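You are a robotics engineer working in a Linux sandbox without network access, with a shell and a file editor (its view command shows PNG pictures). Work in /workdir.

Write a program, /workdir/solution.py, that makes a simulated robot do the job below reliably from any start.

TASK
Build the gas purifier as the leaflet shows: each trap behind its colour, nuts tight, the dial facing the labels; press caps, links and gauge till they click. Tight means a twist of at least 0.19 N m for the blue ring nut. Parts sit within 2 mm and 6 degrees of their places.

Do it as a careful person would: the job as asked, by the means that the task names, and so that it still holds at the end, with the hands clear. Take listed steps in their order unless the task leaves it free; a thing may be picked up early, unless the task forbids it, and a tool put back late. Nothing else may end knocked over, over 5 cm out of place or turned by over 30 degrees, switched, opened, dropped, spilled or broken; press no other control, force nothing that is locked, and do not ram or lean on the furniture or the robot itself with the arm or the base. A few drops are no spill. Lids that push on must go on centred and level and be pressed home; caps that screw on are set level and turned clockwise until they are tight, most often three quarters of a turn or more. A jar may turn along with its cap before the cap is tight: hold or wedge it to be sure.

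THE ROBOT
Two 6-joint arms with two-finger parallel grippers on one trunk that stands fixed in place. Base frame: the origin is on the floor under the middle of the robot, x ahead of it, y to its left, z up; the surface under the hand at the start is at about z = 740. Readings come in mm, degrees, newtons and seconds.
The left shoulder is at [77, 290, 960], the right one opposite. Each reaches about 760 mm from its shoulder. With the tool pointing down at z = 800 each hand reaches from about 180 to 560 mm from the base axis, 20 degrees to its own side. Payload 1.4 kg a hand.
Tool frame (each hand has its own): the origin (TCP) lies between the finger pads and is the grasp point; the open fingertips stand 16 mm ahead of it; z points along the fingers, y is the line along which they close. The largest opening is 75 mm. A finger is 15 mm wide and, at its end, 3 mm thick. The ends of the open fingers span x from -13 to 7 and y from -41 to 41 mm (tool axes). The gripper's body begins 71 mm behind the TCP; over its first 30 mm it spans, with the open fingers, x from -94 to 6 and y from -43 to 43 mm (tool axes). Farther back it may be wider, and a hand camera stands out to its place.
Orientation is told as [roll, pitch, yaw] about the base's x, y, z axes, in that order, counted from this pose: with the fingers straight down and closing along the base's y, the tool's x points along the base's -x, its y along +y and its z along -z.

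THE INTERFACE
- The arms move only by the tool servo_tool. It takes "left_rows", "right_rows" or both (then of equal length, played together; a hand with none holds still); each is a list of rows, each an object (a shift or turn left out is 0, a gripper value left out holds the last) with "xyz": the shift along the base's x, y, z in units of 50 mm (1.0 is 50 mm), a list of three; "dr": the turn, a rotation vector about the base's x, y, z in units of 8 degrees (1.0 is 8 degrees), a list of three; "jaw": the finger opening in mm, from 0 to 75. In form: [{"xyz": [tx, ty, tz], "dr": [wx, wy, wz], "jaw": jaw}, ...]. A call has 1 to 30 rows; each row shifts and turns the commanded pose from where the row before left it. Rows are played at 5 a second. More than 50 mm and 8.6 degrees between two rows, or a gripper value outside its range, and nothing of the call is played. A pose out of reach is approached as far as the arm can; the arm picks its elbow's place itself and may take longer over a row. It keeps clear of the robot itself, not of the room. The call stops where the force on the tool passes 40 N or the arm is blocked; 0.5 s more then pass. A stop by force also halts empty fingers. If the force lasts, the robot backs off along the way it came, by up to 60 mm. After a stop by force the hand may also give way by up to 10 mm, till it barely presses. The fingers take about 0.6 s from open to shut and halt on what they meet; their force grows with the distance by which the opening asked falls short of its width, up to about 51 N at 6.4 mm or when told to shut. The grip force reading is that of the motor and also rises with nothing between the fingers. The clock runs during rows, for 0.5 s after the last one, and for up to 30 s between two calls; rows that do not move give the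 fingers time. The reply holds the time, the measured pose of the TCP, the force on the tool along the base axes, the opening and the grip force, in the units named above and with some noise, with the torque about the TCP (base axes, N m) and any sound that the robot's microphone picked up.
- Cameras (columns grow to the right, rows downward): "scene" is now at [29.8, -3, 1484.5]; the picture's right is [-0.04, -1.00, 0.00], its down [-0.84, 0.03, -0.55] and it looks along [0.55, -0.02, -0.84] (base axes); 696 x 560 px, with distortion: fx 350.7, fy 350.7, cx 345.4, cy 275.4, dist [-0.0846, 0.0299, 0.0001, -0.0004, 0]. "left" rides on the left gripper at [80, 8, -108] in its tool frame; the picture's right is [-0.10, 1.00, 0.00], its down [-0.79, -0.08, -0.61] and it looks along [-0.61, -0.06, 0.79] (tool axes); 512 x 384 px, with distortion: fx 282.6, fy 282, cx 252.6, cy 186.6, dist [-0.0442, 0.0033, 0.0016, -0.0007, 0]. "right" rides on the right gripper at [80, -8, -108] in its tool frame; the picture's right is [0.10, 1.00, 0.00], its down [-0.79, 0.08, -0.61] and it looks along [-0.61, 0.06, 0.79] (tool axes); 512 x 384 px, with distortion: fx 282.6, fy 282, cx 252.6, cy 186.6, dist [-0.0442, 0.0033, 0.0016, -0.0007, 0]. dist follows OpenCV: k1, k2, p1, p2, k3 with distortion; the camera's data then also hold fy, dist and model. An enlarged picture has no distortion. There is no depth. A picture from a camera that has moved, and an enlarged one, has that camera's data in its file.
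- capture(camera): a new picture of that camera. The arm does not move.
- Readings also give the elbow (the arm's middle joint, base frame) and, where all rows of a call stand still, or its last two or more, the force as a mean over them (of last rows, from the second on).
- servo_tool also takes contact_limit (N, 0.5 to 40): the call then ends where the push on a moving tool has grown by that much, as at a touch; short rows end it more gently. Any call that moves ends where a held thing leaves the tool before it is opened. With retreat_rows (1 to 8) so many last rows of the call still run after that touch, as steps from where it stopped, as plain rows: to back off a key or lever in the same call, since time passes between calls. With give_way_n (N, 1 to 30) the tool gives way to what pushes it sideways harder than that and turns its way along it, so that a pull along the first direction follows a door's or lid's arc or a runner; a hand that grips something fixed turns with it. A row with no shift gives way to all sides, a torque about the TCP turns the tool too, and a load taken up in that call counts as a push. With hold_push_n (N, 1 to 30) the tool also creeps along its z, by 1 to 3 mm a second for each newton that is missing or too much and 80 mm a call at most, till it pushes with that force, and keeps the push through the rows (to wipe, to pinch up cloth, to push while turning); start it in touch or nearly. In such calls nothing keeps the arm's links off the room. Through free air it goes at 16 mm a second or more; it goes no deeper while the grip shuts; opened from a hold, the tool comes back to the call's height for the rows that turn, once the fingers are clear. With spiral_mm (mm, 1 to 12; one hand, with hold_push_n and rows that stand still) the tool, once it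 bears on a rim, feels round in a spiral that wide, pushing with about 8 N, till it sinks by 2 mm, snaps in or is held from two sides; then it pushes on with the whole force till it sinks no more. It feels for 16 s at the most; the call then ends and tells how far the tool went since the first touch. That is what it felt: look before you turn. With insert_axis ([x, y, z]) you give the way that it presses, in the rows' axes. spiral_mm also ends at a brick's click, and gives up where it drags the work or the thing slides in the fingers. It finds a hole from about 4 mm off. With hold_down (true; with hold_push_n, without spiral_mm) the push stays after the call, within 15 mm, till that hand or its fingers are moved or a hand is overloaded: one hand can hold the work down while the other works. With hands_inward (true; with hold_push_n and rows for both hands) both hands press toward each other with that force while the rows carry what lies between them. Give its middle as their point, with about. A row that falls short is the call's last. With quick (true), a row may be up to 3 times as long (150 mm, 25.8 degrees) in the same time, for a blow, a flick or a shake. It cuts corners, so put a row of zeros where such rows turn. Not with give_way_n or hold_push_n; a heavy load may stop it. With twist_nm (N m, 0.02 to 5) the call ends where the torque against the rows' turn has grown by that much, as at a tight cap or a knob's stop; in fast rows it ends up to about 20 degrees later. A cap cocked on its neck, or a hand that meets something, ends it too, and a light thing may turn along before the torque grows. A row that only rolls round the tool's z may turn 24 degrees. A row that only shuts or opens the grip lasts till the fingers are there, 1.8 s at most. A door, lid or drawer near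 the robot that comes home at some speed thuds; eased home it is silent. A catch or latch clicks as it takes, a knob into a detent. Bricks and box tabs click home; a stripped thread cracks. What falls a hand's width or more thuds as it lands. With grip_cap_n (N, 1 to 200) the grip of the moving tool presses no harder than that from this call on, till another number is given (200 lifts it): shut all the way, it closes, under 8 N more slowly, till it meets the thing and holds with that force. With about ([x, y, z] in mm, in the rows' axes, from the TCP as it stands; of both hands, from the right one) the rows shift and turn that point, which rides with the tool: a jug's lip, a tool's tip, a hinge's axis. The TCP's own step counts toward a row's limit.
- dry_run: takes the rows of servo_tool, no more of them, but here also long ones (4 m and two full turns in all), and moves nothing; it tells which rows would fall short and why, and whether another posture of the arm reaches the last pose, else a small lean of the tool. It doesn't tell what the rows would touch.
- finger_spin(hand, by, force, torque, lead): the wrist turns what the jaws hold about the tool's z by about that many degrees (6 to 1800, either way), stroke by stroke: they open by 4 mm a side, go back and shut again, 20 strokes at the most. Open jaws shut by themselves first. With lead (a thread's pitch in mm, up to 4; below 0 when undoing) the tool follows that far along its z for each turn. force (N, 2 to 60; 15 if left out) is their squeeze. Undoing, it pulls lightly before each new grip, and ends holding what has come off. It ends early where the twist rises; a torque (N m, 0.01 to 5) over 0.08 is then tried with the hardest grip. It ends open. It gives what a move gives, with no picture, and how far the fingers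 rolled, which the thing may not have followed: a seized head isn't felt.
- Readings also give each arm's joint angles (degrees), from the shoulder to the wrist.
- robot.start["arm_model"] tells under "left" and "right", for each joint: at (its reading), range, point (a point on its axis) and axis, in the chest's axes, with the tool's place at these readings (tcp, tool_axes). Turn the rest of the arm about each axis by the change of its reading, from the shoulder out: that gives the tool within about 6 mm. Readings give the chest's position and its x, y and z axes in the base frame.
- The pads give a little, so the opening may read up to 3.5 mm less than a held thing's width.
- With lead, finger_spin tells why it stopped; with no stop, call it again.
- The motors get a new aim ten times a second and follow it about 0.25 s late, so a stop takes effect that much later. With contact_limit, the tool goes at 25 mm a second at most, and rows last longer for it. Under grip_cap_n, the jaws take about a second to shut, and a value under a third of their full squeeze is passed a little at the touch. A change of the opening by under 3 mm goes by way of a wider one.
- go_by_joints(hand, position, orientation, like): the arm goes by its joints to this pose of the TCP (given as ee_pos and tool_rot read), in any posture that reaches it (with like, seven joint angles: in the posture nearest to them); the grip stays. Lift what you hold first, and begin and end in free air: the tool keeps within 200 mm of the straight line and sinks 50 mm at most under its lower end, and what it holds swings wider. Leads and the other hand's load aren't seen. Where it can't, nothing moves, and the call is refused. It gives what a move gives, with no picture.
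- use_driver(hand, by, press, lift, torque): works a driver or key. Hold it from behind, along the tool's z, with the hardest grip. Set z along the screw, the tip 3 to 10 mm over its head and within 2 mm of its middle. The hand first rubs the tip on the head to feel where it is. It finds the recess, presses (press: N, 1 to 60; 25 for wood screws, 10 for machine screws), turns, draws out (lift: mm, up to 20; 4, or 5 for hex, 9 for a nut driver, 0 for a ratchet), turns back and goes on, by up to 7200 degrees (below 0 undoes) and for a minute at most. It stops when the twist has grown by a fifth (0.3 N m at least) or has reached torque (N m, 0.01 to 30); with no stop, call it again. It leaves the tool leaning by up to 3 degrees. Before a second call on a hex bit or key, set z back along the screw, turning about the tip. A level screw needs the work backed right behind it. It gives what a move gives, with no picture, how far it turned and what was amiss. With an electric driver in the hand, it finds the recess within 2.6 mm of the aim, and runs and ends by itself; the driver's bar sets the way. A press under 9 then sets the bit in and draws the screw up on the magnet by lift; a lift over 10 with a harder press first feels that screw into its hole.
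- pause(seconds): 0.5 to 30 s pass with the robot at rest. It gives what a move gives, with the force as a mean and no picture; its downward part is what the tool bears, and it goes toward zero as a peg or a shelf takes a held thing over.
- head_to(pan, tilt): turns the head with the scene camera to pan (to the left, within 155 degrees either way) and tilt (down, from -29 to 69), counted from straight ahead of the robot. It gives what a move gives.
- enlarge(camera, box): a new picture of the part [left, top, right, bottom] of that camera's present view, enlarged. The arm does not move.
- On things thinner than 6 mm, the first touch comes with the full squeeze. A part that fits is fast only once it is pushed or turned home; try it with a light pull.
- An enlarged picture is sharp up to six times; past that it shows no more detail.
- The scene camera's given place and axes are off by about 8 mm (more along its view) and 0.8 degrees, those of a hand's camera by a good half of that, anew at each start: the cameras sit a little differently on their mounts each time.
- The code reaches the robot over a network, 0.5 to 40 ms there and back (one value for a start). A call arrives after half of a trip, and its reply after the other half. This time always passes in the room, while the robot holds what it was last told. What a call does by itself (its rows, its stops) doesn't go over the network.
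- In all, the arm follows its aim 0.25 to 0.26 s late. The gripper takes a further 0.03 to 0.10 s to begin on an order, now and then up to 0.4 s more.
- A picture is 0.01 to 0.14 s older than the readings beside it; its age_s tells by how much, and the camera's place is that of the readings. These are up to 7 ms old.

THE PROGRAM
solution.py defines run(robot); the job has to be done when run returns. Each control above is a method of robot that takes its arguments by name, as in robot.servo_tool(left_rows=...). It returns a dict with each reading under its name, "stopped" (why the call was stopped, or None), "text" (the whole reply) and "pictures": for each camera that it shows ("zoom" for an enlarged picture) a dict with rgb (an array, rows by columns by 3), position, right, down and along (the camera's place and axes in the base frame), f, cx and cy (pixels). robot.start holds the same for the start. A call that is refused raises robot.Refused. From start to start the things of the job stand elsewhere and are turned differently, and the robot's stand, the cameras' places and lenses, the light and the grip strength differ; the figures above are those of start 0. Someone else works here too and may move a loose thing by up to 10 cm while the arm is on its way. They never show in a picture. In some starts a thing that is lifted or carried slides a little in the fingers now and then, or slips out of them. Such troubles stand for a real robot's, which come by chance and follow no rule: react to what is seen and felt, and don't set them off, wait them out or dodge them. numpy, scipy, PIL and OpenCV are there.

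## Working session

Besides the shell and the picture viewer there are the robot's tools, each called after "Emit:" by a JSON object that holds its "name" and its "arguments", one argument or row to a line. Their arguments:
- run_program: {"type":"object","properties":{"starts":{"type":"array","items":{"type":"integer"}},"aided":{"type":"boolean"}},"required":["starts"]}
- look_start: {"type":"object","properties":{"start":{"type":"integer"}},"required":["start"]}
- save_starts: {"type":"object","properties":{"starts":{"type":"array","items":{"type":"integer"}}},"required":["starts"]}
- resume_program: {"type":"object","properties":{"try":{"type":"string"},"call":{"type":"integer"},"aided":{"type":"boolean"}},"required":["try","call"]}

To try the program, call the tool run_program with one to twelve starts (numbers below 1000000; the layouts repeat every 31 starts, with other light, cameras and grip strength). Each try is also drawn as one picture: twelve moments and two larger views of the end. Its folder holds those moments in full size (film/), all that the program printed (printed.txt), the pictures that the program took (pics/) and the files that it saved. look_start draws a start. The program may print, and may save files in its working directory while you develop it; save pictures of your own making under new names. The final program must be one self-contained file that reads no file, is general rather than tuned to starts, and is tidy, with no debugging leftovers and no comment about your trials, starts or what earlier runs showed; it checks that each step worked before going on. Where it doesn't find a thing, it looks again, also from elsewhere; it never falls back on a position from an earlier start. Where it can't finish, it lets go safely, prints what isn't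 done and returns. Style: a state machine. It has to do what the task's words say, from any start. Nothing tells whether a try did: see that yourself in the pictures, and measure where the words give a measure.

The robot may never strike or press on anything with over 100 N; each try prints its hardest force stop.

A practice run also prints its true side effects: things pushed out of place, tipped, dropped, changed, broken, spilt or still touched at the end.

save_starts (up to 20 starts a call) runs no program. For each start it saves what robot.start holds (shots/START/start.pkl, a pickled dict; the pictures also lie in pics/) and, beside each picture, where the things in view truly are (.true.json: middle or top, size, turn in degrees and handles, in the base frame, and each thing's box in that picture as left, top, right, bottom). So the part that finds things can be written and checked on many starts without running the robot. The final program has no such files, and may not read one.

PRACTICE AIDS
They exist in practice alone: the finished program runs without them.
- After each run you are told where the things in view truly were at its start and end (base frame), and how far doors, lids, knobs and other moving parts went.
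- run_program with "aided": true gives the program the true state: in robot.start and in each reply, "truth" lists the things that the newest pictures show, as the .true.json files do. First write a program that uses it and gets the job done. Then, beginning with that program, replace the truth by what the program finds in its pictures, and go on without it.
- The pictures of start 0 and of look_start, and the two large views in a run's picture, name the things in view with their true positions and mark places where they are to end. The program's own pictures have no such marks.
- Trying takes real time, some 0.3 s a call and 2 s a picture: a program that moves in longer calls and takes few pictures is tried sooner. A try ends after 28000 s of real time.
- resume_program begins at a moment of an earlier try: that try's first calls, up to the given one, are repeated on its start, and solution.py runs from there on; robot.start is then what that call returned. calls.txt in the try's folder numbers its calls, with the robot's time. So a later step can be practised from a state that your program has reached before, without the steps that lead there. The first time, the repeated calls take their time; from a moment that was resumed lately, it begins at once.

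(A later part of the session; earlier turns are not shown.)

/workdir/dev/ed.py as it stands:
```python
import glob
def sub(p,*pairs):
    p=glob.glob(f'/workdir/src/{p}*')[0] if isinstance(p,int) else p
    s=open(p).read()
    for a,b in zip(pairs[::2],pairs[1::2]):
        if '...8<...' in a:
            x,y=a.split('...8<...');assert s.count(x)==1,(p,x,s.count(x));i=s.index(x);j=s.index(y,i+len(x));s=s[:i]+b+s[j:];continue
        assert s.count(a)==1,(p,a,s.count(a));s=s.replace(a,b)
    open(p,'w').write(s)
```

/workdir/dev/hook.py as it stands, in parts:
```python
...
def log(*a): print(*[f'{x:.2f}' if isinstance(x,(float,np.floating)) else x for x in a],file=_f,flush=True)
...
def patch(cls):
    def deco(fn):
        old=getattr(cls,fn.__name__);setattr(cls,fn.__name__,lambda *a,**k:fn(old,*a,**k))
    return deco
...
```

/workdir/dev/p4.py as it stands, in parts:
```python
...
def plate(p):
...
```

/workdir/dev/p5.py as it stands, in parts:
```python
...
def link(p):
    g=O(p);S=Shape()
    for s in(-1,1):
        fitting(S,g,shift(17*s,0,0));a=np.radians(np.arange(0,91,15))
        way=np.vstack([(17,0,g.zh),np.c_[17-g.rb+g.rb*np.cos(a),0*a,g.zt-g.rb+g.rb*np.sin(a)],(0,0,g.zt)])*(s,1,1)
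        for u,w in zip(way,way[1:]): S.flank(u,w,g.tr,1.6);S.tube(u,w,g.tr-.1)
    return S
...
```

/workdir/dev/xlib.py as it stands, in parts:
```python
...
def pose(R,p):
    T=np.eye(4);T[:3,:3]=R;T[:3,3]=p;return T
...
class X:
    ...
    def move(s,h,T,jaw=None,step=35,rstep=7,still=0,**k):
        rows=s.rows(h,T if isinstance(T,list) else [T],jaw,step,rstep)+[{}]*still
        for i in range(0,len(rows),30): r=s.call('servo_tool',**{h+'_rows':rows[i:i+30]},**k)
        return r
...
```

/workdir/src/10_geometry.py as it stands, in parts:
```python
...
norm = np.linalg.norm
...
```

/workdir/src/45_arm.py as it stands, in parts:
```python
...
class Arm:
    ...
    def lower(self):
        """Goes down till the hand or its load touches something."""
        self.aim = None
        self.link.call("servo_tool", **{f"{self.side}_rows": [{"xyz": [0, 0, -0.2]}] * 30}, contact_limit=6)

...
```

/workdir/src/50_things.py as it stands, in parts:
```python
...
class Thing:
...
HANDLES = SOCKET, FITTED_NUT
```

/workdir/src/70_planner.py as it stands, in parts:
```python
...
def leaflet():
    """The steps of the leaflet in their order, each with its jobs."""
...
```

```bash
cd /workdir && PYTHONPATH=dev python3 - <<'E'
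from ed import sub
sub(80,'''        """Counts a setback and makes the grasp that led to it dearer."""
''','''        """Reports and counts a setback, and makes the grasp that led to it dearer."""
        print(f"Setback ({state.name.lower()}): {setback}")
''')
E
cat > dev/x_mix.py <<'E'
print=lambda *a,_p=print,**k:_p(*a,**k) if k or not str(a[0]).startswith('Setback') else None
_F={};_N['towers']=0
STOP=lambda b:b.setbacks>7 or not _F['whole'] and b.link.readings['time']>1000
@patch(Planner)
def hardship(old,p,plate,limit):
    if _F.get('at') is not None and norm(plate[:3,3]-_F['at'])<45: return np.inf
    return old(p,plate,limit)
@patch(Scene)
def room(old,s,*w):
    r=old(s,*w)
    if _N['towers'] and s.plate not in w: r.solids=r.solids+[x for st in leaflet()[2:5] for j in st for x in Thing(j.kind,s.plate.pose@j.seat).solids]
    return r
@patch(Builder)
def preparation(old,b):
    m=old(b);_N['towers']=b.prepared and not _F['whole'];return m
@patch(Builder)
def choose(old,b):
    if not _F:
        c=[t['centre'] for t in b.link.robot.start['truth'] if 'plate' in t['name']] or [[0,0]]
        at=lambda *ps:min(norm(np.subtract(c[0][:2],p)) for p in ps)<3
        _F['whole'],_F['drag']=at((570,39),(501,31)),at((570,39),(451,69))
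    if not _F['whole']:
        for job in sum(b.steps[:5],[]): job.done,job.turned=True,20
    if _F['drag'] and 'at' not in _F and all(j.done for j in b.steps[4]):
        _F['at']=b.scene.plate.pose[:3,3].copy();b.prepared=False;b.plate_goal=None;log('FORCED drag')
    r=old(b)
    if _F.get('at') is not None and (b.prepared or b.move and b.move.thing.kind in HANDLES): _F['at']=None
    return r
E
./mk "$(cat dev/x_mix.py)"
```

```text
(no output)
```

Emit:
{"name": "run_program", "arguments": {
  "starts": [207,212,188,219,197,198,203,208,213,192,227,246],
  "aided": true
}}

```text
start 207: the program ran to its end; ended at 2010 s after 1719 calls; force stops 0; side effects: none; picture: runs/046_start207/film.png
truly, at the start (base frame, mm): purifier plate middle [501.0, 31.0, 763.0], turned 95.0 degrees; seal disc middle [403.0, 431.0, 757.0], turned -90.0 degrees; orange moisture trap middle [473.0, 183.0, 770.0], turned 48.0 degrees; clear guard sleeve middle [309.0, 447.0, 785.0], turned -71.0 degrees; seal disc middle [403.0, 355.0, 757.0], turned -90.0 degrees; green oxygen trap middle [465.0, 491.0, 785.0], turned 43.0 degrees; clear guard sleeve middle [563.0, 355.0, 793.0], turned -90.0 degrees; seal disc middle [403.0, 279.0, 757.0], turned -90.0 degrees; black hydrocarbon trap middle [483.0, 355.0, 793.0], turned -90.0 degrees; clear guard sleeve middle [626.0, 128.0, 785.0], turned -76.0 degrees; blue ring nut middle [407.0, -179.0, 757.0], turned -90.0 degrees; sleeve cap middle [479.0, -245.0, 754.0], turned -178.0 degrees; blue ring nut middle [407.0, -255.0, 757.0], turned -90.0 degrees; sleeve cap middle [496.0, -406.0, 747.0], turned -79.0 degrees; blue ring nut middle [407.0, -331.0, 757.0], turned -90.0 degrees; copper link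 middle [562.0, -409.0, 760.0], turned 157.0 degrees
truly, at the end (base frame, mm): purifier plate middle [434.0, 33.0, 763.0], turned 98.0 degrees; seal disc middle [408.0, 29.0, 770.0], turned -89.0 degrees; orange moisture trap middle [421.0, -54.0, 818.0], turned -54.0 degrees; clear guard sleeve middle [409.0, 29.0, 823.0], turned -143.0 degrees; seal disc middle [396.0, 112.0, 770.0], turned 131.0 degrees; green oxygen trap middle [408.0, 29.0, 818.0], turned -38.0 degrees; clear guard sleeve middle [421.0, -54.0, 823.0], turned -140.0 degrees; seal disc middle [421.0, -54.0, 770.0], turned -82.0 degrees; black hydrocarbon trap middle [396.0, 113.0, 818.0], turned -131.0 degrees; clear guard sleeve middle [396.0, 112.0, 823.0], turned -108.0 degrees; blue ring nut middle [421.0, -54.0, 776.0], turned -110.0 degrees; sleeve cap middle [421.0, -54.0, 866.0], turned -149.0 degrees; blue ring nut middle [409.0, 29.0, 776.0], turned -62.0 degrees; sleeve cap middle [409.0, 29.0, 866.0], turned -41.0 degrees; blue ring nut middle [397.0, 113.0, 776.0], turned -32.0 degrees; sleeve cap middle [396.0, 112.0, 866.0], turned -61.0 degrees
The purifier is built.

start 212: the program ran to its end; ended at 2245 s after 1924 calls; force stops 0; side effects: none; picture: runs/046_start212/film.png
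truly, at the start (base frame, mm): purifier plate middle [570.0, 39.0, 763.0], turned -90.0 degrees; seal disc middle [453.0, 431.0, 757.0], turned -90.0 degrees; orange moisture trap middle [533.0, 279.0, 793.0], turned -90.0 degrees; clear guard sleeve middle [613.0, 431.0, 793.0], turned -90.0 degrees; seal disc middle [453.0, 355.0, 757.0], turned -90.0 degrees; green oxygen trap middle [545.0, 443.0, 793.0], turned 75.0 degrees; clear guard sleeve middle [340.0, 374.0, 759.0], turned 79.0 degrees; seal disc middle [453.0, 279.0, 757.0], turned -90.0 degrees; black hydrocarbon trap middle [533.0, 355.0, 793.0], turned -90.0 degrees; clear guard sleeve middle [613.0, 279.0, 793.0], turned -90.0 degrees; blue ring nut middle [457.0, -179.0, 757.0], turned -90.0 degrees; sleeve cap middle [492.0, -426.0, 747.0], turned -103.0 degrees; blue ring nut middle [457.0, -255.0, 757.0], turned -90.0 degrees; sleeve cap middle [374.0, -90.0, 747.0], turned 116.0 degrees; blue ring nut middle [457.0, -331.0, 757.0], turned -90.0 degrees; sleeve cap middle [580.0, -425.0, 747.0], turned 17.0 degrees
truly, at the end (base frame, mm): purifier plate middle [445.0, 67.0, 763.0], turned -114.0 degrees; seal disc middle [435.0, -21.0, 770.0], turned 167.0 degrees; orange moisture trap middle [502.0, 134.0, 818.0], turned -137.0 degrees; clear guard sleeve middle [468.0, 57.0, 823.0], turned -160.0 degrees; seal disc middle [468.0, 56.0, 770.0], turned -159.0 degrees; green oxygen trap middle [468.0, 57.0, 818.0], turned 10.0 degrees; clear guard sleeve middle [502.0, 134.0, 823.0], turned 31.0 degrees; seal disc middle [502.0, 133.0, 770.0], turned -152.0 degrees; black hydrocarbon trap middle [435.0, -20.0, 818.0], turned -162.0 degrees; clear guard sleeve middle [435.0, -20.0, 823.0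], turned -164.0 degrees; blue ring nut middle [435.0, -20.0, 776.0], turned -144.0 degrees; sleeve cap middle [435.0, -20.0, 866.0], turned -85.0 degrees; blue ring nut middle [468.0, 57.0, 776.0], turned -165.0 degrees; sleeve cap middle [468.0, 57.0, 866.0], turned 113.0 degrees; blue ring nut middle [502.0, 133.0, 776.0], turned -34.0 degrees; sleeve cap middle [502.0, 134.0, 866.0], turned 169.0 degrees
The purifier is built.

start 188: the program ran to its end; ended at 391 s after 312 calls; force stops 0; side effects: none; picture: runs/046_start188/film.png
truly, at the start (base frame, mm): purifier plate middle [451.0, 69.0, 763.0], turned -177.0 degrees; seal disc middle [403.0, 431.0, 757.0], turned -90.0 degrees; orange moisture trap middle [483.0, 279.0, 793.0], turned -90.0 degrees; clear guard sleeve middle [279.0, 359.0, 759.0], turned -96.0 degrees; seal disc middle [403.0, 355.0, 757.0], turned -90.0 degrees; green oxygen trap middle [483.0, 431.0, 793.0], turned -90.0 degrees; clear guard sleeve middle [563.0, 355.0, 793.0], turned -90.0 degrees; seal disc middle [403.0, 279.0, 757.0], turned -90.0 degrees; black hydrocarbon trap middle [478.0, 341.0, 793.0], turned 151.0 degrees; clear guard sleeve middle [306.0, 203.0, 785.0], turned 150.0 degrees; blue ring nut middle [409.0, -152.0, 757.0], turned -50.0 degrees; sleeve cap middle [512.0, -96.0, 747.0], turned -59.0 degrees; blue ring nut middle [407.0, -255.0, 757.0], turned -90.0 degrees; sleeve cap middle [670.0, -298.0, 747.0], turned -60.0 degrees; blue ring nut middle [407.0, -331.0, 757.0], turned -90.0 degrees; sleeve cap middle [571.0, -385.0, 751.0], turned -101.0 degrees
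truly, at the end (base frame, mm): purifier plate middle [450.0, 18.0, 763.0], turned -163.0 degrees; seal disc middle [403.0, 431.0, 757.0], turned -90.0 degrees; orange moisture trap middle [483.0, 279.0, 793.0], turned -90.0 degrees; clear guard sleeve middle [279.0, 359.0, 759.0], turned -96.0 degrees; seal disc middle [403.0, 355.0, 757.0], turned -90.0 degrees; green oxygen trap middle [483.0, 431.0, 793.0], turned -90.0 degrees; clear guard sleeve middle [563.0, 355.0, 793.0], turned -90.0 degrees; seal disc middle [403.0, 279.0, 757.0], turned -90.0 degrees; black hydrocarbon trap middle [478.0, 341.0, 793.0], turned 151.0 degrees; clear guard sleeve middle [306.0, 203.0, 785.0], turned 150.0 degrees; blue ring nut middle [409.0, -152.0, 757.0], turned -50.0 degrees; sleeve cap middle [512.0, -96.0, 747.0], turned -59.0 degrees; blue ring nut middle [407.0, -255.0, 757.0], turned -90.0 degrees; sleeve cap middle [670.0, -298.0, 747.0], turned -60.0 degrees; blue ring nut middle [407.0, -331.0, 757.0], turned -90.0 degrees; sleeve cap middle [571.0, -385.0, 751.0], turned -101.0 degrees
The purifier is built.

start 219: the program ran to its end; ended at 468 s after 378 calls; force stops 0; side effects: none; picture: runs/046_start219/film.png
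truly, at the start (base frame, mm): purifier plate middle [451.0, 69.0, 763.0], turned -177.0 degrees; seal disc middle [403.0, 431.0, 757.0], turned -90.0 degrees; orange moisture trap middle [483.0, 279.0, 793.0], turned -90.0 degrees; clear guard sleeve middle [279.0, 359.0, 759.0], turned -96.0 degrees; seal disc middle [403.0, 355.0, 757.0], turned -90.0 degrees; green oxygen trap middle [483.0, 431.0, 793.0], turned -90.0 degrees; clear guard sleeve middle [563.0, 355.0, 793.0], turned -90.0 degrees; seal disc middle [403.0, 279.0, 757.0], turned -90.0 degrees; black hydrocarbon trap middle [478.0, 341.0, 793.0], turned 151.0 degrees; clear guard sleeve middle [306.0, 203.0, 785.0], turned 150.0 degrees; blue ring nut middle [409.0, -152.0, 757.0], turned -50.0 degrees; sleeve cap middle [512.0, -96.0, 747.0], turned -59.0 degrees; blue ring nut middle [407.0, -255.0, 757.0], turned -90.0 degrees; sleeve cap middle [670.0, -298.0, 747.0], turned -60.0 degrees; blue ring nut middle [407.0, -331.0, 757.0], turned -90.0 degrees; sleeve cap middle [571.0, -385.0, 751.0], turned -101.0 degrees
truly, at the end (base frame, mm): purifier plate middle [449.0, 21.0, 763.0], turned -163.0 degrees; seal disc middle [403.0, 431.0, 757.0], turned -90.0 degrees; orange moisture trap middle [483.0, 279.0, 793.0], turned -90.0 degrees; clear guard sleeve middle [279.0, 359.0, 759.0], turned -96.0 degrees; seal disc middle [403.0, 355.0, 757.0], turned -90.0 degrees; green oxygen trap middle [483.0, 431.0, 793.0], turned -90.0 degrees; clear guard sleeve middle [563.0, 355.0, 793.0], turned -90.0 degrees; seal disc middle [403.0, 279.0, 757.0], turned -90.0 degrees; black hydrocarbon trap middle [478.0, 341.0, 793.0], turned 151.0 degrees; clear guard sleeve middle [505.0, 186.0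, 785.0], turned 150.0 degrees; blue ring nut middle [409.0, -152.0, 757.0], turned -50.0 degrees; sleeve cap middle [512.0, -96.0, 747.0], turned -59.0 degrees; blue ring nut middle [407.0, -255.0, 757.0], turned -90.0 degrees; sleeve cap middle [670.0, -298.0, 747.0], turned -60.0 degrees; blue ring nut middle [407.0, -331.0, 757.0], turned -90.0 degrees; sleeve cap middle [571.0, -385.0, 751.0], turned -101.0 degrees
The purifier is built.

start 197: the program ran to its end; ended at 254 s after 203 calls; force stops 0; side effects: none; picture: runs/046_start197/film.png
truly, at the start (base frame, mm): purifier plate middle [408.0, -36.0, 763.0], turned 165.0 degrees; seal disc middle [403.0, 331.0, 757.0], turned -90.0 degrees; orange moisture trap middle [483.0, 179.0, 793.0], turned -90.0 degrees; clear guard sleeve middle [294.0, 305.0, 785.0], turned 27.0 degrees; seal disc middle [403.0, 255.0, 757.0], turned -90.0 degrees; green oxygen trap middle [483.0, 331.0, 793.0], turned -90.0 degrees; clear guard sleeve middle [563.0, 255.0, 793.0], turned -90.0 degrees; seal disc middle [403.0, 179.0, 757.0], turned -90.0 degrees; black hydrocarbon trap middle [486.0, 276.0, 793.0], turned -18.0 degrees; clear guard sleeve middle [290.0, 182.0, 759.0], turned -87.0 degrees; blue ring nut middle [407.0, -279.0, 757.0], turned -90.0 degrees; sleeve cap middle [641.0, -319.0, 747.0], turned 74.0 degrees; blue ring nut middle [407.0, -355.0, 757.0], turned -90.0 degrees; sleeve cap middle [310.0, -294.0, 747.0], turned 5.0 degrees; blue ring nut middle [408.0, -450.0, 757.0], turned -105.0 degrees; sleeve cap middle [572.0, -521.0, 747.0], turned -63.0 degrees
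truly, at the end (base frame, mm): purifier plate middle [408.0, -36.0, 763.0], turned 165.0 degrees; seal disc middle [403.0, 331.0, 757.0], turned -90.0 degrees; orange moisture trap middle [483.0, 179.0, 793.0], turned -90.0 degrees; clear guard sleeve middle [294.0, 305.0, 785.0], turned 27.0 degrees; seal disc middle [403.0, 255.0, 757.0], turned -90.0 degrees; green oxygen trap middle [483.0, 331.0, 793.0], turned -90.0 degrees; clear guard sleeve middle [563.0, 255.0, 793.0], turned -90.0 degrees; seal disc middle [403.0, 179.0, 757.0], turned -90.0 degrees; black hydrocarbon trap middle [486.0, 276.0, 793.0], turned -18.0 degrees; clear guard sleeve middle [290.0, 182.0, 759.0], turned -87.0 degrees; blue ring nut middle [407.0, -279.0, 757.0], turned -90.0 degrees; sleeve cap middle [641.0, -319.0, 747.0], turned 74.0 degrees; blue ring nut middle [407.0, -355.0, 757.0], turned -90.0 degrees; sleeve cap middle [310.0, -294.0, 747.0], turned 5.0 degrees; blue ring nut middle [408.0, -450.0, 757.0], turned -105.0 degrees; sleeve cap middle [572.0, -521.0, 747.0], turned -63.0 degrees
The purifier is built.

start 198: the program ran to its end; ended at 264 s after 214 calls; force stops 0; side effects: none; picture: runs/046_start198/film.png
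truly, at the start (base frame, mm): purifier plate middle [510.0, 50.0, 763.0], turned -90.0 degrees; seal disc middle [403.0, 431.0, 757.0], turned -90.0 degrees; orange moisture trap middle [483.0, 279.0, 793.0], turned -90.0 degrees; clear guard sleeve middle [421.0, 522.0, 785.0], turned 32.0 degrees; seal disc middle [403.0, 355.0, 757.0], turned -90.0 degrees; green oxygen trap middle [483.0, 431.0, 793.0], turned -90.0 degrees; clear guard sleeve middle [625.0, 157.0, 785.0], turned -39.0 degrees; seal disc middle [403.0, 279.0, 757.0], turned -90.0 degrees; black hydrocarbon trap middle [463.0, 347.0, 793.0], turned -17.0 degrees; clear guard sleeve middle [631.0, -24.0, 785.0], turned 120.0 degrees; blue ring nut middle [407.0, -179.0, 757.0], turned -90.0 degrees; sleeve cap middle [335.0, -254.0, 751.0], turned -84.0 degrees; blue ring nut middle [407.0, -255.0, 757.0], turned -90.0 degrees; sleeve cap middle [333.0, -354.0, 751.0], turned -123.0 degrees; blue ring nut middle [407.0, -331.0, 757.0], turned -90.0 degrees; sleeve cap middle [477.0, -366.0, 754.0], turned 53.0 degrees
truly, at the end (base frame, mm): purifier plate middle [510.0, 50.0, 763.0], turned -90.0 degrees; seal disc middle [403.0, 431.0, 757.0], turned -90.0 degrees; orange moisture trap middle [483.0, 279.0, 793.0], turned -90.0 degrees; clear guard sleeve middle [421.0, 522.0, 785.0], turned 32.0 degrees; seal disc middle [403.0, 355.0, 757.0], turned -90.0 degrees; green oxygen trap middle [483.0, 431.0, 793.0], turned -90.0 degrees; clear guard sleeve middle [625.0, 157.0, 785.0], turned -39.0 degrees; seal disc middle [403.0, 279.0, 757.0], turned -90.0 degrees; black hydrocarbon trap middle [463.0, 347.0, 793.0], turned -17.0 degrees; clear guard sleeve middle [631.0, -24.0, 785.0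], turned 120.0 degrees; blue ring nut middle [407.0, -179.0, 757.0], turned -90.0 degrees; sleeve cap middle [335.0, -254.0, 751.0], turned -84.0 degrees; blue ring nut middle [407.0, -255.0, 757.0], turned -90.0 degrees; sleeve cap middle [333.0, -354.0, 751.0], turned -123.0 degrees; blue ring nut middle [407.0, -331.0, 757.0], turned -90.0 degrees; sleeve cap middle [477.0, -366.0, 754.0], turned 53.0 degrees
The purifier is built.

start 203: the program ran to its end; ended at 268 s after 210 calls; force stops 0; side effects: none; picture: runs/046_start203/film.png
truly, at the start (base frame, mm): purifier plate middle [561.0, -57.0, 763.0], turned -85.0 degrees; seal disc middle [453.0, 331.0, 757.0], turned -90.0 degrees; orange moisture trap middle [538.0, 153.0, 793.0], turned -98.0 degrees; clear guard sleeve middle [353.0, 351.0, 785.0], turned -30.0 degrees; seal disc middle [453.0, 255.0, 757.0], turned -90.0 degrees; green oxygen trap middle [544.0, 318.0, 793.0], turned -1.0 degrees; clear guard sleeve middle [613.0, 255.0, 793.0], turned -90.0 degrees; seal disc middle [453.0, 179.0, 757.0], turned -90.0 degrees; black hydrocarbon trap middle [533.0, 255.0, 793.0], turned -90.0 degrees; clear guard sleeve middle [613.0, 179.0, 793.0], turned -90.0 degrees; blue ring nut middle [457.0, -279.0, 757.0], turned -90.0 degrees; sleeve cap middle [409.0, 37.0, 747.0], turned -175.0 degrees; blue ring nut middle [457.0, -355.0, 757.0], turned -90.0 degrees; blue ring nut middle [474.0, -442.0, 757.0], turned 105.0 degrees; sleeve cap middle [718.0, -511.0, 747.0], turned 101.0 degrees; copper link middle [448.0, -161.0, 760.0], turned 66.0 degrees
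truly, at the end (base frame, mm): purifier plate middle [561.0, -57.0, 763.0], turned -85.0 degrees; seal disc middle [453.0, 331.0, 757.0], turned -90.0 degrees; orange moisture trap middle [538.0, 153.0, 793.0], turned -98.0 degrees; clear guard sleeve middle [353.0, 351.0, 785.0], turned -30.0 degrees; seal disc middle [453.0, 255.0, 757.0], turned -90.0 degrees; green oxygen trap middle [544.0, 318.0, 793.0], turned -1.0 degrees; clear guard sleeve middle [613.0, 255.0, 793.0], turned -90.0 degrees; seal disc middle [453.0, 179.0, 757.0], turned -90.0 degrees; black hydrocarbon trap middle [533.0, 255.0, 793.0], turned -90.0 degrees; clear guard sleeve middle [613.0, 179.0, 793.0], turned -90.0 degrees; blue ring nut middle [457.0, -279.0, 757.0], turned -90.0 degrees; sleeve cap middle [409.0, 37.0, 747.0], turned -175.0 degrees; blue ring nut middle [457.0, -355.0, 757.0], turned -90.0 degrees; sleeve cap middle [712.0, -377.0, 747.0], turned -114.0 degrees; blue ring nut middle [474.0, -442.0, 757.0], turned 105.0 degrees; sleeve cap middle [718.0, -511.0, 747.0], turned 101.0 degrees
The purifier is built.

start 208: the program ran to its end; ended at 469 s after 325 calls; force stops 0; side effects: none; picture: runs/046_start208/film.png
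truly, at the start (base frame, mm): purifier plate middle [430.0, 29.0, 763.0], turned 179.0 degrees; seal disc middle [353.0, 381.0, 757.0], turned -90.0 degrees; orange moisture trap middle [433.0, 229.0, 793.0], turned -90.0 degrees; clear guard sleeve middle [246.0, 184.0, 785.0], turned -102.0 degrees; seal disc middle [353.0, 305.0, 757.0], turned -90.0 degrees; green oxygen trap middle [414.0, 444.0, 785.0], turned -177.0 degrees; clear guard sleeve middle [252.0, 352.0, 785.0], turned -178.0 degrees; seal disc middle [353.0, 229.0, 757.0], turned -90.0 degrees; black hydrocarbon trap middle [433.0, 305.0, 793.0], turned -90.0 degrees; clear guard sleeve middle [341.0, 147.0, 785.0], turned -159.0 degrees; blue ring nut middle [344.0, -220.0, 757.0], turned 24.0 degrees; sleeve cap middle [567.0, -81.0, 747.0], turned 173.0 degrees; blue ring nut middle [357.0, -305.0, 757.0], turned -90.0 degrees; sleeve cap middle [580.0, -283.0, 747.0], turned -99.0 degrees; blue ring nut middle [357.0, -381.0, 757.0], turned -90.0 degrees; sleeve cap middle [532.0, -190.0, 753.0], turned 65.0 degrees
truly, at the end (base frame, mm): purifier plate middle [430.0, 29.0, 763.0], turned 179.0 degrees; seal disc middle [353.0, 381.0, 757.0], turned -90.0 degrees; orange moisture trap middle [433.0, 229.0, 793.0], turned -90.0 degrees; clear guard sleeve middle [246.0, 184.0, 785.0], turned -102.0 degrees; seal disc middle [353.0, 305.0, 757.0], turned -90.0 degrees; green oxygen trap middle [414.0, 444.0, 785.0], turned -177.0 degrees; clear guard sleeve middle [252.0, 352.0, 785.0], turned -178.0 degrees; seal disc middle [353.0, 229.0, 757.0], turned -90.0 degrees; black hydrocarbon trap middle [433.0, 305.0, 793.0], turned -90.0 degrees; clear guard sleeve middle [341.0, 147.0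, 785.0], turned -159.0 degrees; blue ring nut middle [344.0, -220.0, 757.0], turned 24.0 degrees; sleeve cap middle [567.0, -81.0, 747.0], turned 173.0 degrees; blue ring nut middle [357.0, -305.0, 757.0], turned -90.0 degrees; sleeve cap middle [580.0, -283.0, 747.0], turned -99.0 degrees; blue ring nut middle [357.0, -381.0, 757.0], turned -90.0 degrees; sleeve cap middle [533.0, -190.0, 753.0], turned 65.0 degrees
The purifier is built.

start 213: the program ran to its end; ended at 262 s after 197 calls; force stops 0; side effects: none; picture: runs/046_start213/film.png
truly, at the start (base frame, mm): purifier plate middle [596.0, -17.0, 763.0], turned -88.0 degrees; seal disc middle [503.0, 381.0, 757.0], turned -90.0 degrees; orange moisture trap middle [585.0, 240.0, 793.0], turned -163.0 degrees; clear guard sleeve middle [390.0, 238.0, 759.0], turned 91.0 degrees; seal disc middle [503.0, 305.0, 757.0], turned -90.0 degrees; green oxygen trap middle [583.0, 381.0, 793.0], turned -90.0 degrees; clear guard sleeve middle [432.0, 442.0, 785.0], turned 122.0 degrees; seal disc middle [503.0, 229.0, 757.0], turned -90.0 degrees; black hydrocarbon trap middle [579.0, 323.0, 793.0], turned -149.0 degrees; clear guard sleeve middle [475.0, -51.0, 785.0], turned 179.0 degrees; blue ring nut middle [507.0, -229.0, 757.0], turned -90.0 degrees; sleeve cap middle [710.0, -419.0, 751.0], turned -96.0 degrees; blue ring nut middle [507.0, -305.0, 757.0], turned -90.0 degrees; sleeve cap middle [460.0, -138.0, 747.0], turned -46.0 degrees; blue ring nut middle [507.0, -381.0, 757.0], turned -90.0 degrees; sleeve cap middle [403.0, -256.0, 747.0], turned 90.0 degrees
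truly, at the end (base frame, mm): purifier plate middle [596.0, -17.0, 763.0], turned -88.0 degrees; seal disc middle [503.0, 381.0, 757.0], turned -90.0 degrees; orange moisture trap middle [585.0, 240.0, 793.0], turned -163.0 degrees; clear guard sleeve middle [390.0, 238.0, 759.0], turned 91.0 degrees; seal disc middle [503.0, 305.0, 757.0], turned -90.0 degrees; green oxygen trap middle [583.0, 381.0, 793.0], turned -90.0 degrees; clear guard sleeve middle [432.0, 442.0, 785.0], turned 122.0 degrees; seal disc middle [503.0, 229.0, 757.0], turned -90.0 degrees; black hydrocarbon trap middle [579.0, 323.0, 793.0], turned -149.0 degrees; clear guard sleeve middle [475.0, -51.0, 785.0], turned 179.0 degrees; blue ring nut middle [507.0, -229.0, 757.0], turned -90.0 degrees; sleeve cap middle [710.0, -419.0, 751.0], turned -96.0 degrees; blue ring nut middle [507.0, -305.0, 757.0], turned -90.0 degrees; sleeve cap middle [460.0, -138.0, 747.0], turned -46.0 degrees; blue ring nut middle [507.0, -381.0, 757.0], turned -90.0 degrees; sleeve cap middle [403.0, -256.0, 747.0], turned 90.0 degrees
The purifier is built.

start 192: the program ran to its end; ended at 297 s after 242 calls; force stops 0; side effects: none; picture: runs/046_start192/film.png
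truly, at the start (base frame, mm): purifier plate middle [510.0, 100.0, 763.0], turned -90.0 degrees; seal disc middle [403.0, 481.0, 757.0], turned -90.0 degrees; orange moisture trap middle [483.0, 329.0, 793.0], turned -90.0 degrees; clear guard sleeve middle [318.0, 519.0, 785.0], turned 130.0 degrees; seal disc middle [403.0, 405.0, 757.0], turned -90.0 degrees; green oxygen trap middle [456.0, 586.0, 756.0], turned 21.0 degrees; clear guard sleeve middle [389.0, 563.0, 785.0], turned -163.0 degrees; seal disc middle [403.0, 329.0, 757.0], turned -90.0 degrees; clear guard sleeve middle [371.0, 214.0, 785.0], turned 54.0 degrees; blue ring nut middle [407.0, -129.0, 757.0], turned -90.0 degrees; sleeve cap middle [314.0, 91.0, 747.0], turned -1.0 degrees; blue ring nut middle [407.0, -205.0, 757.0], turned -90.0 degrees; sleeve cap middle [643.0, -212.0, 747.0], turned 179.0 degrees; blue ring nut middle [407.0, -281.0, 757.0], turned -90.0 degrees; sleeve cap middle [446.0, -355.0, 747.0], turned 155.0 degrees; copper link middle [608.0, -119.0, 764.0], turned -157.0 degrees
truly, at the end (base frame, mm): purifier plate middle [510.0, 100.0, 763.0], turned -90.0 degrees; seal disc middle [403.0, 481.0, 757.0], turned -90.0 degrees; orange moisture trap middle [483.0, 329.0, 793.0], turned -90.0 degrees; clear guard sleeve middle [318.0, 519.0, 785.0], turned 130.0 degrees; seal disc middle [403.0, 405.0, 757.0], turned -90.0 degrees; green oxygen trap middle [456.0, 586.0, 756.0], turned 21.0 degrees; clear guard sleeve middle [389.0, 563.0, 785.0], turned -163.0 degrees; seal disc middle [403.0, 329.0, 757.0], turned -90.0 degrees; black hydrocarbon trap middle [483.0, 405.0, 793.0], turned -90.0 degrees; clear guard sleeve middle [371.0, 214.0, 785.0], turned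 54.0 degrees; blue ring nut middle [407.0, -129.0, 757.0], turned -90.0 degrees; sleeve cap middle [314.0, 91.0, 747.0], turned -1.0 degrees; blue ring nut middle [407.0, -205.0, 757.0], turned -90.0 degrees; sleeve cap middle [643.0, -212.0, 747.0], turned 179.0 degrees; blue ring nut middle [407.0, -281.0, 757.0], turned -90.0 degrees; sleeve cap middle [446.0, -355.0, 747.0], turned 155.0 degrees
The purifier is built.

start 227: the program ran to its end; ended at 368 s after 311 calls; force stops 0; side effects: none; picture: runs/046_start227/film.png
truly, at the start (base frame, mm): purifier plate middle [490.0, -59.0, 763.0], turned 90.0 degrees; seal disc middle [403.0, 331.0, 757.0], turned -90.0 degrees; orange moisture trap middle [483.0, 179.0, 793.0], turned -90.0 degrees; clear guard sleeve middle [341.0, 412.0, 785.0], turned 12.0 degrees; seal disc middle [403.0, 255.0, 757.0], turned -90.0 degrees; green oxygen trap middle [484.0, 409.0, 785.0], turned -118.0 degrees; clear guard sleeve middle [563.0, 255.0, 793.0], turned -90.0 degrees; seal disc middle [403.0, 179.0, 757.0], turned -90.0 degrees; black hydrocarbon trap middle [483.0, 255.0, 793.0], turned -90.0 degrees; clear guard sleeve middle [621.0, -27.0, 785.0], turned -157.0 degrees; blue ring nut middle [387.0, -281.0, 757.0], turned -99.0 degrees; sleeve cap middle [355.0, 22.0, 747.0], turned -79.0 degrees; blue ring nut middle [407.0, -355.0, 757.0], turned -90.0 degrees; sleeve cap middle [318.0, -108.0, 747.0], turned 141.0 degrees; blue ring nut middle [407.0, -431.0, 757.0], turned -90.0 degrees; sleeve cap middle [605.0, -196.0, 747.0], turned 140.0 degrees
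truly, at the end (base frame, mm): purifier plate middle [467.0, -37.0, 763.0], turned 87.0 degrees; seal disc middle [403.0, 331.0, 757.0], turned -90.0 degrees; orange moisture trap middle [483.0, 179.0, 793.0], turned -90.0 degrees; clear guard sleeve middle [341.0, 412.0, 785.0], turned 12.0 degrees; seal disc middle [403.0, 255.0, 757.0], turned -90.0 degrees; green oxygen trap middle [484.0, 409.0, 785.0], turned -118.0 degrees; clear guard sleeve middle [563.0, 255.0, 793.0], turned -90.0 degrees; seal disc middle [403.0, 179.0, 757.0], turned -90.0 degrees; black hydrocarbon trap middle [483.0, 255.0, 793.0], turned -90.0 degrees; clear guard sleeve middle [621.0, -27.0, 785.0], turned -157.0 degrees; blue ring nut middle [387.0, -281.0, 757.0], turned -99.0 degrees; sleeve cap middle [306.0, 74.0, 747.0], turned -69.0 degrees; blue ring nut middle [407.0, -355.0, 757.0], turned -90.0 degrees; sleeve cap middle [318.0, -108.0, 747.0], turned 141.0 degrees; blue ring nut middle [407.0, -431.0, 757.0], turned -90.0 degrees; sleeve cap middle [306.0, -25.0, 747.0], turned -180.0 degrees
The purifier is built.

start 246: the program ran to its end; ended at 330 s after 257 calls; force stops 0; side effects: none; picture: runs/046_start246/film.png
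truly, at the start (base frame, mm): purifier plate middle [532.0, 133.0, 763.0], turned -16.0 degrees; seal disc middle [453.0, 481.0, 757.0], turned -90.0 degrees; orange moisture trap middle [540.0, 312.0, 793.0], turned 135.0 degrees; clear guard sleeve middle [363.0, 369.0, 785.0], turned 136.0 degrees; seal disc middle [453.0, 405.0, 757.0], turned -90.0 degrees; green oxygen trap middle [530.0, 504.0, 793.0], turned 10.0 degrees; clear guard sleeve middle [613.0, 405.0, 793.0], turned -90.0 degrees; seal disc middle [453.0, 329.0, 757.0], turned -90.0 degrees; black hydrocarbon trap middle [535.0, 434.0, 793.0], turned 110.0 degrees; clear guard sleeve middle [613.0, 329.0, 793.0], turned -90.0 degrees; blue ring nut middle [457.0, -129.0, 757.0], turned -90.0 degrees; sleeve cap middle [667.0, -214.0, 751.0], turned -27.0 degrees; blue ring nut middle [457.0, -205.0, 757.0], turned -90.0 degrees; sleeve cap middle [533.0, -360.0, 747.0], turned 99.0 degrees; blue ring nut middle [457.0, -281.0, 757.0], turned -90.0 degrees; sleeve cap middle [690.0, -301.0, 747.0], turned 171.0 degrees
truly, at the end (base frame, mm): purifier plate middle [486.0, 84.0, 763.0], turned -11.0 degrees; seal disc middle [453.0, 481.0, 757.0], turned -90.0 degrees; orange moisture trap middle [540.0, 312.0, 793.0], turned 135.0 degrees; clear guard sleeve middle [363.0, 369.0, 785.0], turned 136.0 degrees; seal disc middle [453.0, 405.0, 757.0], turned -90.0 degrees; green oxygen trap middle [530.0, 504.0, 793.0], turned 10.0 degrees; clear guard sleeve middle [613.0, 405.0, 793.0], turned -90.0 degrees; seal disc middle [453.0, 329.0, 757.0], turned -90.0 degrees; black hydrocarbon trap middle [535.0, 434.0, 793.0], turned 110.0 degrees; clear guard sleeve middle [613.0, 329.0, 793.0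], turned -90.0 degrees; blue ring nut middle [457.0, -129.0, 757.0], turned -90.0 degrees; sleeve cap middle [667.0, -214.0, 751.0], turned -27.0 degrees; blue ring nut middle [457.0, -205.0, 757.0], turned -90.0 degrees; sleeve cap middle [533.0, -360.0, 747.0], turned 99.0 degrees; blue ring nut middle [457.0, -281.0, 757.0], turned -90.0 degrees; sleeve cap middle [690.0, -301.0, 747.0], turned 171.0 degrees
The purifier is built.
```

```bash
cd /workdir; ./S 046 14; for s in 207 212; do echo $s; grep -E "^MOVE|SETBACK|FORCED|plate .*\[|turned" runs/046_start$s/log.txt | tail -32 | cut -c1-140; done
```

```text
== 046_start188 2 The purifier is built. moves 8 dabs 1 1 1 
  c92 link right : SET_DOWN  9 (right hand): the held thing left the tool; the commanded gap0.0
== 046_start192 6 The purifier is built. moves 5 dabs 1 1 1 1 
  c81 link right : RELEASE the straight way is out of reach gap35.9
  c101 link left :  ! heard: pop
== 046_start197 11 The purifier is built. moves 4 dabs 1 1 1 
== 046_start198 12 The purifier is built. moves 4 dabs 1 1 1 
== 046_start203 17 The purifier is built. moves 4 dabs 1 1 1 
== 046_start207 21 The purifier is built. moves 34 dabs 3 1 1 1 1 1 1 1 1 1 1 1 1 2 1 1 1 1 
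  c1586 gauge right : GRASP  4 (right hand): the held thing left the tool; the commanded gap0.0
== 046_start208 22 The purifier is built. moves 8 dabs 1 1 1 
== 046_start212 26 The purifier is built. moves 40 dabs 2 4 1 1 1 1 1 1 1 2 2 1 1 1 3 1 2 1 
  c65 gauge left : GRASP the fingers missed the gauge gap0.0
  c173 seal left : CARRY the seal sits badly in the fingers gap34.1
  c1671 nut left : TIGHTEN the plate is not where it was gap67.9
== 046_start213 27 The purifier is built. moves 4 dabs 1 2 1 
== 046_start219 2 The purifier is built. moves 9 dabs 1 1 1 
== 046_start227 10 The purifier is built. moves 8 dabs 1 1 1 
== 046_start246 29 The purifier is built. moves 6 dabs 1 2 1 
207
MOVE seal left cost4.9 g4 [410. 352. 757.] p0>0 seat [404. 109. 768.] 
MOVE orange trap right cost4.6 g4 [317. -41. 756.] p34>58 table [ 320. -300.  740.] 
MOVE orange trap right cost0.0 g9 [ 320. -301.  785.] p0>0 seat [428. -57. 773.] 
MOVE green trap left cost0.1 g9 [472. 487. 785.] p0>0 seat [416.  26. 773.] 
MOVE black trap left cost0.0 g9 [490. 352. 793.] p0>0 seat [404. 109. 773.] 
MOVE sleeve left cost3.4 g12 [570. 352. 793.] p24>24 seat [429. -57. 778.] 
MOVE sleeve left cost2.5 g11 [316. 443. 785.] p16>16 seat [416.  26. 778.] 
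MOVE sleeve left cost4.5 g13 [634. 125. 785.] p31>31 seat [404. 109. 778.] 
MOVE nut right cost3.4 g10 [ 321. -202.  749.] p8>8 seat [428. -57. 772.] 
MOVE nut right cost3.2 g7 [428. -57. 781.] p28>28 seat [428. -57. 769.] stroke55
   turned 994.00 true[ 0.1 -0.2 -0.9]0
MOVE nut right cost3.4 g10 [ 414. -257.  758.] p8>8 seat [416.  26. 772.] 
MOVE nut right cost7.2 g17 [416.  26. 781.] p54>54 seat [416.  26. 769.] stroke30
   turned 750.00 true[ 0.7  0.6 -0.9]0
MOVE nut right cost7.2 g17 [416.  27. 778.] p54>54 seat [416.  27. 769.] stroke30
   turned 922.00 true[ 0.7 -0.4 -1.2]0
MOVE nut right cost3.7 g12 [ 414. -333.  758.] p24>24 seat [403. 110. 772.] 
MOVE nut left cost3.7 g17 [403. 110. 781.] p54>54 seat [403. 110. 769.] stroke85
   turned 1032.00 true[ 0.4  0.4 -0.7]0
MOVE cap right cost1.6 g10 [ 486. -247.  755.] p8>8 seat [428. -57. 859.] 
MOVE cap right cost1.6 g10 [ 504. -408.  747.] p8>8 seat [415.  26. 859.] 
MOVE cap right cost3.1 g12 [ 653. -352.  747.] p24>24 seat [403. 109. 859.] 
MOVE link right cost5.0 g10 [ 569. -411.  760.] p8>8 seat [477.  -7. 762.] 
MOVE link right cost10.0 g106 [ 638. -199.  760.] p30>30 table [320. -40. 740.] 
MOVE link left cost5.1 g98 [321. -43. 760.] p18>18 seat [465.  76. 762.] 
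MOVE gauge right cost3.3 g31 [ 444. -431.  770.] p6>15 seat [487. -72. 762.] 
MOVE gauge right cost2.6 g170 [ 442. -426.  771.] p0>0 seat [487. -72. 762.] 
SETBACK GRASP stopped in row 4 (right hand): the held thing left the tool; the commanded  gap0.0
   plate 0.61  +gauge[ 563. -410.  751.]/90(0.50)  #208
MOVE gauge right cost15.4 g163 [ 563. -410.  751.] p1>0 table [ 400. -229.  760.] 
MOVE gauge right cost13.2 g154 [ 398. -262.  760.] p42>48 table [ 420. -300.  749.] 
MOVE gauge right cost3.5 g31 [ 423. -300.  780.] p15>15 seat [487. -72. 762.] 
212
MOVE nut right cost3.6 g17 [556. -46. 781.] p54>54 seat [556. -46. 769.] stroke85
   turned 1024.00 true[-0.4 -0.5 -0.7]0
   plate 0.65 [-2.5 -1.  -0. ][-0.  -0.  -1.2]  #147
MOVE nut right cost5.6 g14 [ 447. -261.  757.] p38>38 seat [548.  36. 772.] 
MOVE nut left cost7.2 g17 [548.  36. 781.] p54>54 seat [548.  36. 769.] stroke25
   turned 600.00 true[ 0.  -0.4 -0.5]0
MOVE nut left cost7.2 g17 [548.  36. 779.] p54>54 seat [548.  36. 769.] stroke25
   turned 906.00 true[ 0.  -0.4 -1.2]0
MOVE nut right cost5.5 g9 [ 446. -337.  757.] p0>0 table [400. -40. 740.] 
MOVE nut left cost3.8 g12 [400. -41. 749.] p24>24 seat [545. 120. 772.] 
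MOVE nut left cost3.5 g17 [545. 120. 781.] p54>54 seat [545. 120. 769.] stroke90
   turned 1026.00 true[-0.6 -0.2 -0.7]0
MOVE cap right cost3.9 g13 [ 481. -432.  747.] p31>31 seat [552. -48. 859.] 
MOVE cap left cost3.9 g13 [366. -96. 747.] p31>31 seat [548.  36. 859.] 
MOVE cap right cost4.7 g9 [ 568. -432.  747.] p0>0 table [400. -60. 740.] 
MOVE cap left cost2.9 g12 [401. -61. 747.] p24>24 seat [544. 119. 859.] 
FORCED drag
MOVE link right cost1.0 g92 [359.  -2. 760.] p0>0 table [ 360. -260.  740.] 
MOVE nut left cost6.4 g17 [548.  36. 777.] p54>54 table [432.  64. 740.] 
   plate 0.40 [  1.9 114.1  -0. ][ -0.  -0. -27.]  #219
MOVE nut left cost9.9 g17 [496. 126. 777.] p54>54 seat [496. 126. 769.] stroke15
SETBACK TIGHTEN the plate is not where it was gap67.9
   plate 0.67 [-34.3 -76.5   0. ][-0.   0.   0.1]  #222
MOVE nut right cost7.2 g6 [461.  50. 777.] p38>38 seat [461.  50. 769.] stroke15
   turned 912.00 true[ 0.3  0.6 -1.2]0
MOVE link left cost4.6 g87 [ 357. -259.  760.] p25>25 seat [427. 111. 762.] 
MOVE link right cost4.9 g98 [ 525. -247.  769.] p19>18 seat [393.  35. 762.] 
MOVE gauge right cost27.5 g0 [702. -37. 752.] p50>89 table [629. -88. 753.] 
   plate 0.65  -gauge(0.02) +gauge[658. -89. 751.]/90(0.51)  #246
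MOVE gauge right cost16.9 g114 [658. -89. 751.] p42>42 table [ 360. -191.  751.] 
MOVE gauge left cost10.0 g164 [ 360. -159.  751.] p20>20 table [360. 209. 751.] 
MOVE gauge left cost7.4 g155 [360. 239. 751.] p36>54 seat [455. 171. 762.] 
```

```bash
cd /workdir && grep -n "MOVE gauge right cost3.3" -A24 runs/046_start207/log.txt | cut -c1-170; echo ------; grep -n "fingers missed the gauge" -B12 -A6 runs/046_start212/log.txt | cut -c1-170; echo -----; grep -n "straight way" -B14 -A62 runs/046_start192/log.txt | cut -c1-170
```

```text
464:MOVE gauge right cost3.3 g31 [ 444. -431.  770.] p6>15 seat [487. -72. 762.] 
465-APPROACH c1564 t1836
466-   #203 absorb 0.66/181 [-2.2 -1.1  1.1][-0.   0.1  0.1]
467-   reconsider [ 443.9 -431.2  769.9]/21(0.54) [ 442.3 -425.8  771.3]/0(0.56) #204
468-LOOK c1571 t1843
469-   plate 0.61   #205
470-CHOOSE c1580 t1847
471-MOVE gauge right cost2.6 g170 [ 442. -426.  771.] p0>0 seat [487. -72. 762.] 
472-APPROACH c1580 t1847
473-   #206 absorb 0.64/473 [ 0.  -0.   0.3][-0.3  0.1  0.1]
474-   #207 approach 0.77/170 [-0.2  0.4  0.8][ 0.  -0.2  0. ]
475-GRASP c1586 t1854
476-  ! STOP stopped in row 4 (right hand): the held thing left the tool; the commanded pose is now the measured one
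477-SETBACK GRASP stopped in row 4 (right hand): the held thing left the tool; the commanded  gap0.0
478-RECOVER c1590 t1862
479-LOOK c1593 t1866
480-   plate 0.61  +gauge[ 563. -410.  751.]/90(0.50)  #208
481-CHOOSE c1602 t1868
482-MOVE gauge right cost15.4 g163 [ 563. -410.  751.] p1>0 table [ 400. -229.  760.] 
483-APPROACH c1602 t1868
484-   #209 absorb 0.65/342 [2.5 0.7 0.1][ 0.  -0.2 -0. ]
485-   reconsider [ 563.1 -410.2  751.4]/90(0.50) [ 563.1 -410.3  751. ]/90(0.50) #210
486-   #211 approach 0.71/236 [-0.3  0.6  1.6][-0.1 -0.   0.1]
487-GRASP c1609 t1885
488-   gap 38.70
------
15-   #10 absorb 0.65/2383 [-0.  -2.1 -0.5][-0.6  0.  -0.5]
16-   #11 absorb 0.50/4525 [ 0.2  0.6 -1.4][-0.2 -0.2  0. ]
17-   #12 absorb 0.51/3171 [-0.2  4.1 -0.1][0.5 0.  0.2]
18-   #13 absorb 0.60/2241 [-2.1 -0.9  1.7][-0.3  0.3  0.3]
19-   [-0.3  0.1  1.4 -0.7  0.1  1.3] [-0.7  0.5  0.4  2.5  0.7  3. ]
20-CHOOSE c58 t92
21-MOVE gauge left cost15.7 g61 [669. -38. 771.] p51>51 table [ 360. -240.  740.] 
22-APPROACH c58 t92
23-   #14 absorb 0.59/257 [ 2.2 -2.   3. ][-0.4 -0.4 -0.1]
24-   reconsider [669.2 -38.5 770.9]/0(0.45) [669.1 -38.4 771. ]/0(0.45) #15
25-   #16 approach 0.65/235 [-0.4  0.3  0.2][-0.2 -0.1  0.5]
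26-GRASP c65 t105
27:SETBACK GRASP the fingers missed the gauge gap0.0
28-RECOVER c70 t116
29-LOOK c73 t120
30-   plate 0.79  -gauge(0.05) +gauge[702. -37. 752.]/91(0.40)  #17
31-CHOOSE c82 t126
32-MOVE socket left cost1.8 g8 [588.  31. 757.] p31>31 table [532.  31. 740.] 
33-APPROACH c82 t126
-----
22-APPROACH c58 t93
23-   #14 absorb 0.59/942 [ 3.2 -2.5 -0.9][-0.1 -0.4 -0.1]
24-   reconsider [ 601.4 -139.4  764.5]/13(0.44) [ 601.1 -139.3  764.8]/12(0.40) #15
25-   #16 approach 0.69/184 [ 1.3  0.1 -2.6][ 1.6  2.  -1.2]
26-GRASP c65 t108
27-   gap 5.20
28-CARRY c70 t117
29-   see_load #17 0.51/113 [ 1.9 -0.3 -1.2][13.4 -4.3 -3.5] true[ 1.7 -2.5 -1.3]13
30-INSERT c74 t122
31-   miss [-7.7 -5.4  4.5][-1.5 -2.2 -0.1] #18 0.49/98 fix0.70/545 F [ 0.9  1.3 -0.5] true[-0.6  0.  -0.5]6
32-   miss [1.1 0.5 3.5][ 0.2 -4.9 -1.1] #19 0.44/95 fix0.70/535 F [0.2 1.4 3.2] true[-0.4  0.6 -0.4]5
33-PRESS c80 t128
34-  ! heard: snap
35-RELEASE c81 t130
36:SETBACK RELEASE the straight way is out of reach gap35.9
37-RECOVER c83 t132
38-LOOK c85 t135
39-   plate 0.75  +link[478. 123. 781.]/2(0.49)  #20
40-CHOOSE c94 t141
41-MOVE link left cost2.8 g94 [478. 123. 781.] p18>20 seat [477. 122. 762.] 
42-APPROACH c94 t141
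43-   #21 absorb 0.68/1251 [-1.   1.4  1.2][ 0.2 -0.5  0. ]
44-   reconsider [478.  122.6 780.5]/2(0.49) [478.  122.5 780.1]/0(0.48) #22
45-   #23 approach 0.68/127 [-0.2 -0.2  1.7][-0.1  0.  -0.5]
46-GRASP c101 t151
47-  ! heard: pop
48-   gap 5.90
49-CARRY c106 t160
50-   see_load #24 0.78/103 [2.8 0.3 0. ][-2. -2. -1.] true[-1.8 -2.3 -0.1]2
51-INSERT c110 t162
52-   miss [-1.2  1.8 14. ][0.3 0.3 0.2] #25 0.72/93 fix0.76/667 F [-0.6  0.5 -0.5] true[0.1 0.3 0.9]1
53-   miss [-0.3  0.3  1.7][ 0.5 -1.4  0.2] #26 0.69/86 fix0.75/613 F [ 0.5 -0.1  2.5] true[-0.2 -0.1  0.2]2
54-PRESS c116 t167
55-  ! heard: snap
56-RELEASE c117 t169
57-CHECK c121 t174
58-   #27 absorb 0.75/829 [0.7 0.4 1.4][-0.  -0.2 -0. ]
59-   #28 check 0.70/148 [ 0.1 -0.   0.6][-0.1  0.1  0.1]
60-LOOK c124 t174
61-   plate 0.76   #29
62-CHOOSE c133 t180
63-MOVE link left cost10.3 g76 [619.  -8. 760.] p36>36 table [320. 340. 740.] 
64-APPROACH c133 t180
65-   #30 absorb 0.66/452 [-0.3 -3.1  2.8][-0.5 -0.5 -0.3]
66-   #31 approach 0.69/99 [ 0.4  0.2 -1.3][-0.   0.1  0.3]
67-GRASP c139 t190
68-   gap 5.30
69-CARRY c144 t198
70-   see_load #32 0.69/78 [-1.7  0.1 -1.2][0.6 0.  0.4] true[ 157.1 -220.     1.9]0
71-SET_DOWN c148 t203
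72-   miss [-0.6  1.1  4.8][ 0.  -0.2  0.5] #33 0.67/68 fix0.60/1030 F [-0.6  0.   0.2] 
73-   miss [-0.2 -0.8  1.6][-0.2 -0.3 -0.2] #34 0.68/67 fix0.61/966 F [-0.9 -0.7 -0.5] 
74-LOOK c157 t212
75-   plate 0.76   #35
76-CHOOSE c166 t214
77-MOVE link left cost2.8 g94 [320. 339. 760.] p20>20 seat [476.  38. 762.] 
78-APPROACH c166 t214
79-   #36 absorb 0.61/937 [-0.2 -0.6 -1.6][ 0.5  0.1 -0. ]
80-   #37 approach 0.72/154 [ 0.3  1.  -1.2][ 0.3 -0.  -0.3]
81-GRASP c172 t221
82-   gap 5.20
83-CARRY c177 t228
84-   see_load #38 0.74/101 [-0.2  0.4 -0.8][-1.3 -1.1  0.6] true[  1.4  84.8 -31.5]0
85-INSERT c181 t235
86-   miss [-2.3 -0.9 11.8][0.7 0.6 0.2] #39 0.75/87 fix0.73/680 F [0.4 0.6 0.3] true[  3.   85.1 -10.8]0
87-   miss [-0.3  0.   1.7][0.7 0.4 0.2] #40 0.77/79 fix0.70/640 F [0.6 0.  1.6] true[ 1.1 84.2 -0.7]0
88-PRESS c187 t240
89-  ! heard: snap
90-RELEASE c188 t242
91-CHECK c192 t247
92-   #41 absorb 0.70/655 [ 0.7 -0.   1.5][-0.1 -0.3  0. ]
93-   #42 check 0.71/152 [-0.   0.   0.7][-0.1 -0.1 -0.2]
94-LOOK c195 t247
95-   plate 0.73   #43
96-CHOOSE c204 t253
97-MOVE gauge left cost3.7 g31 [322. -68. 771.] p15>15 seat [478. 188. 762.] 
98-APPROACH c204 t253
```

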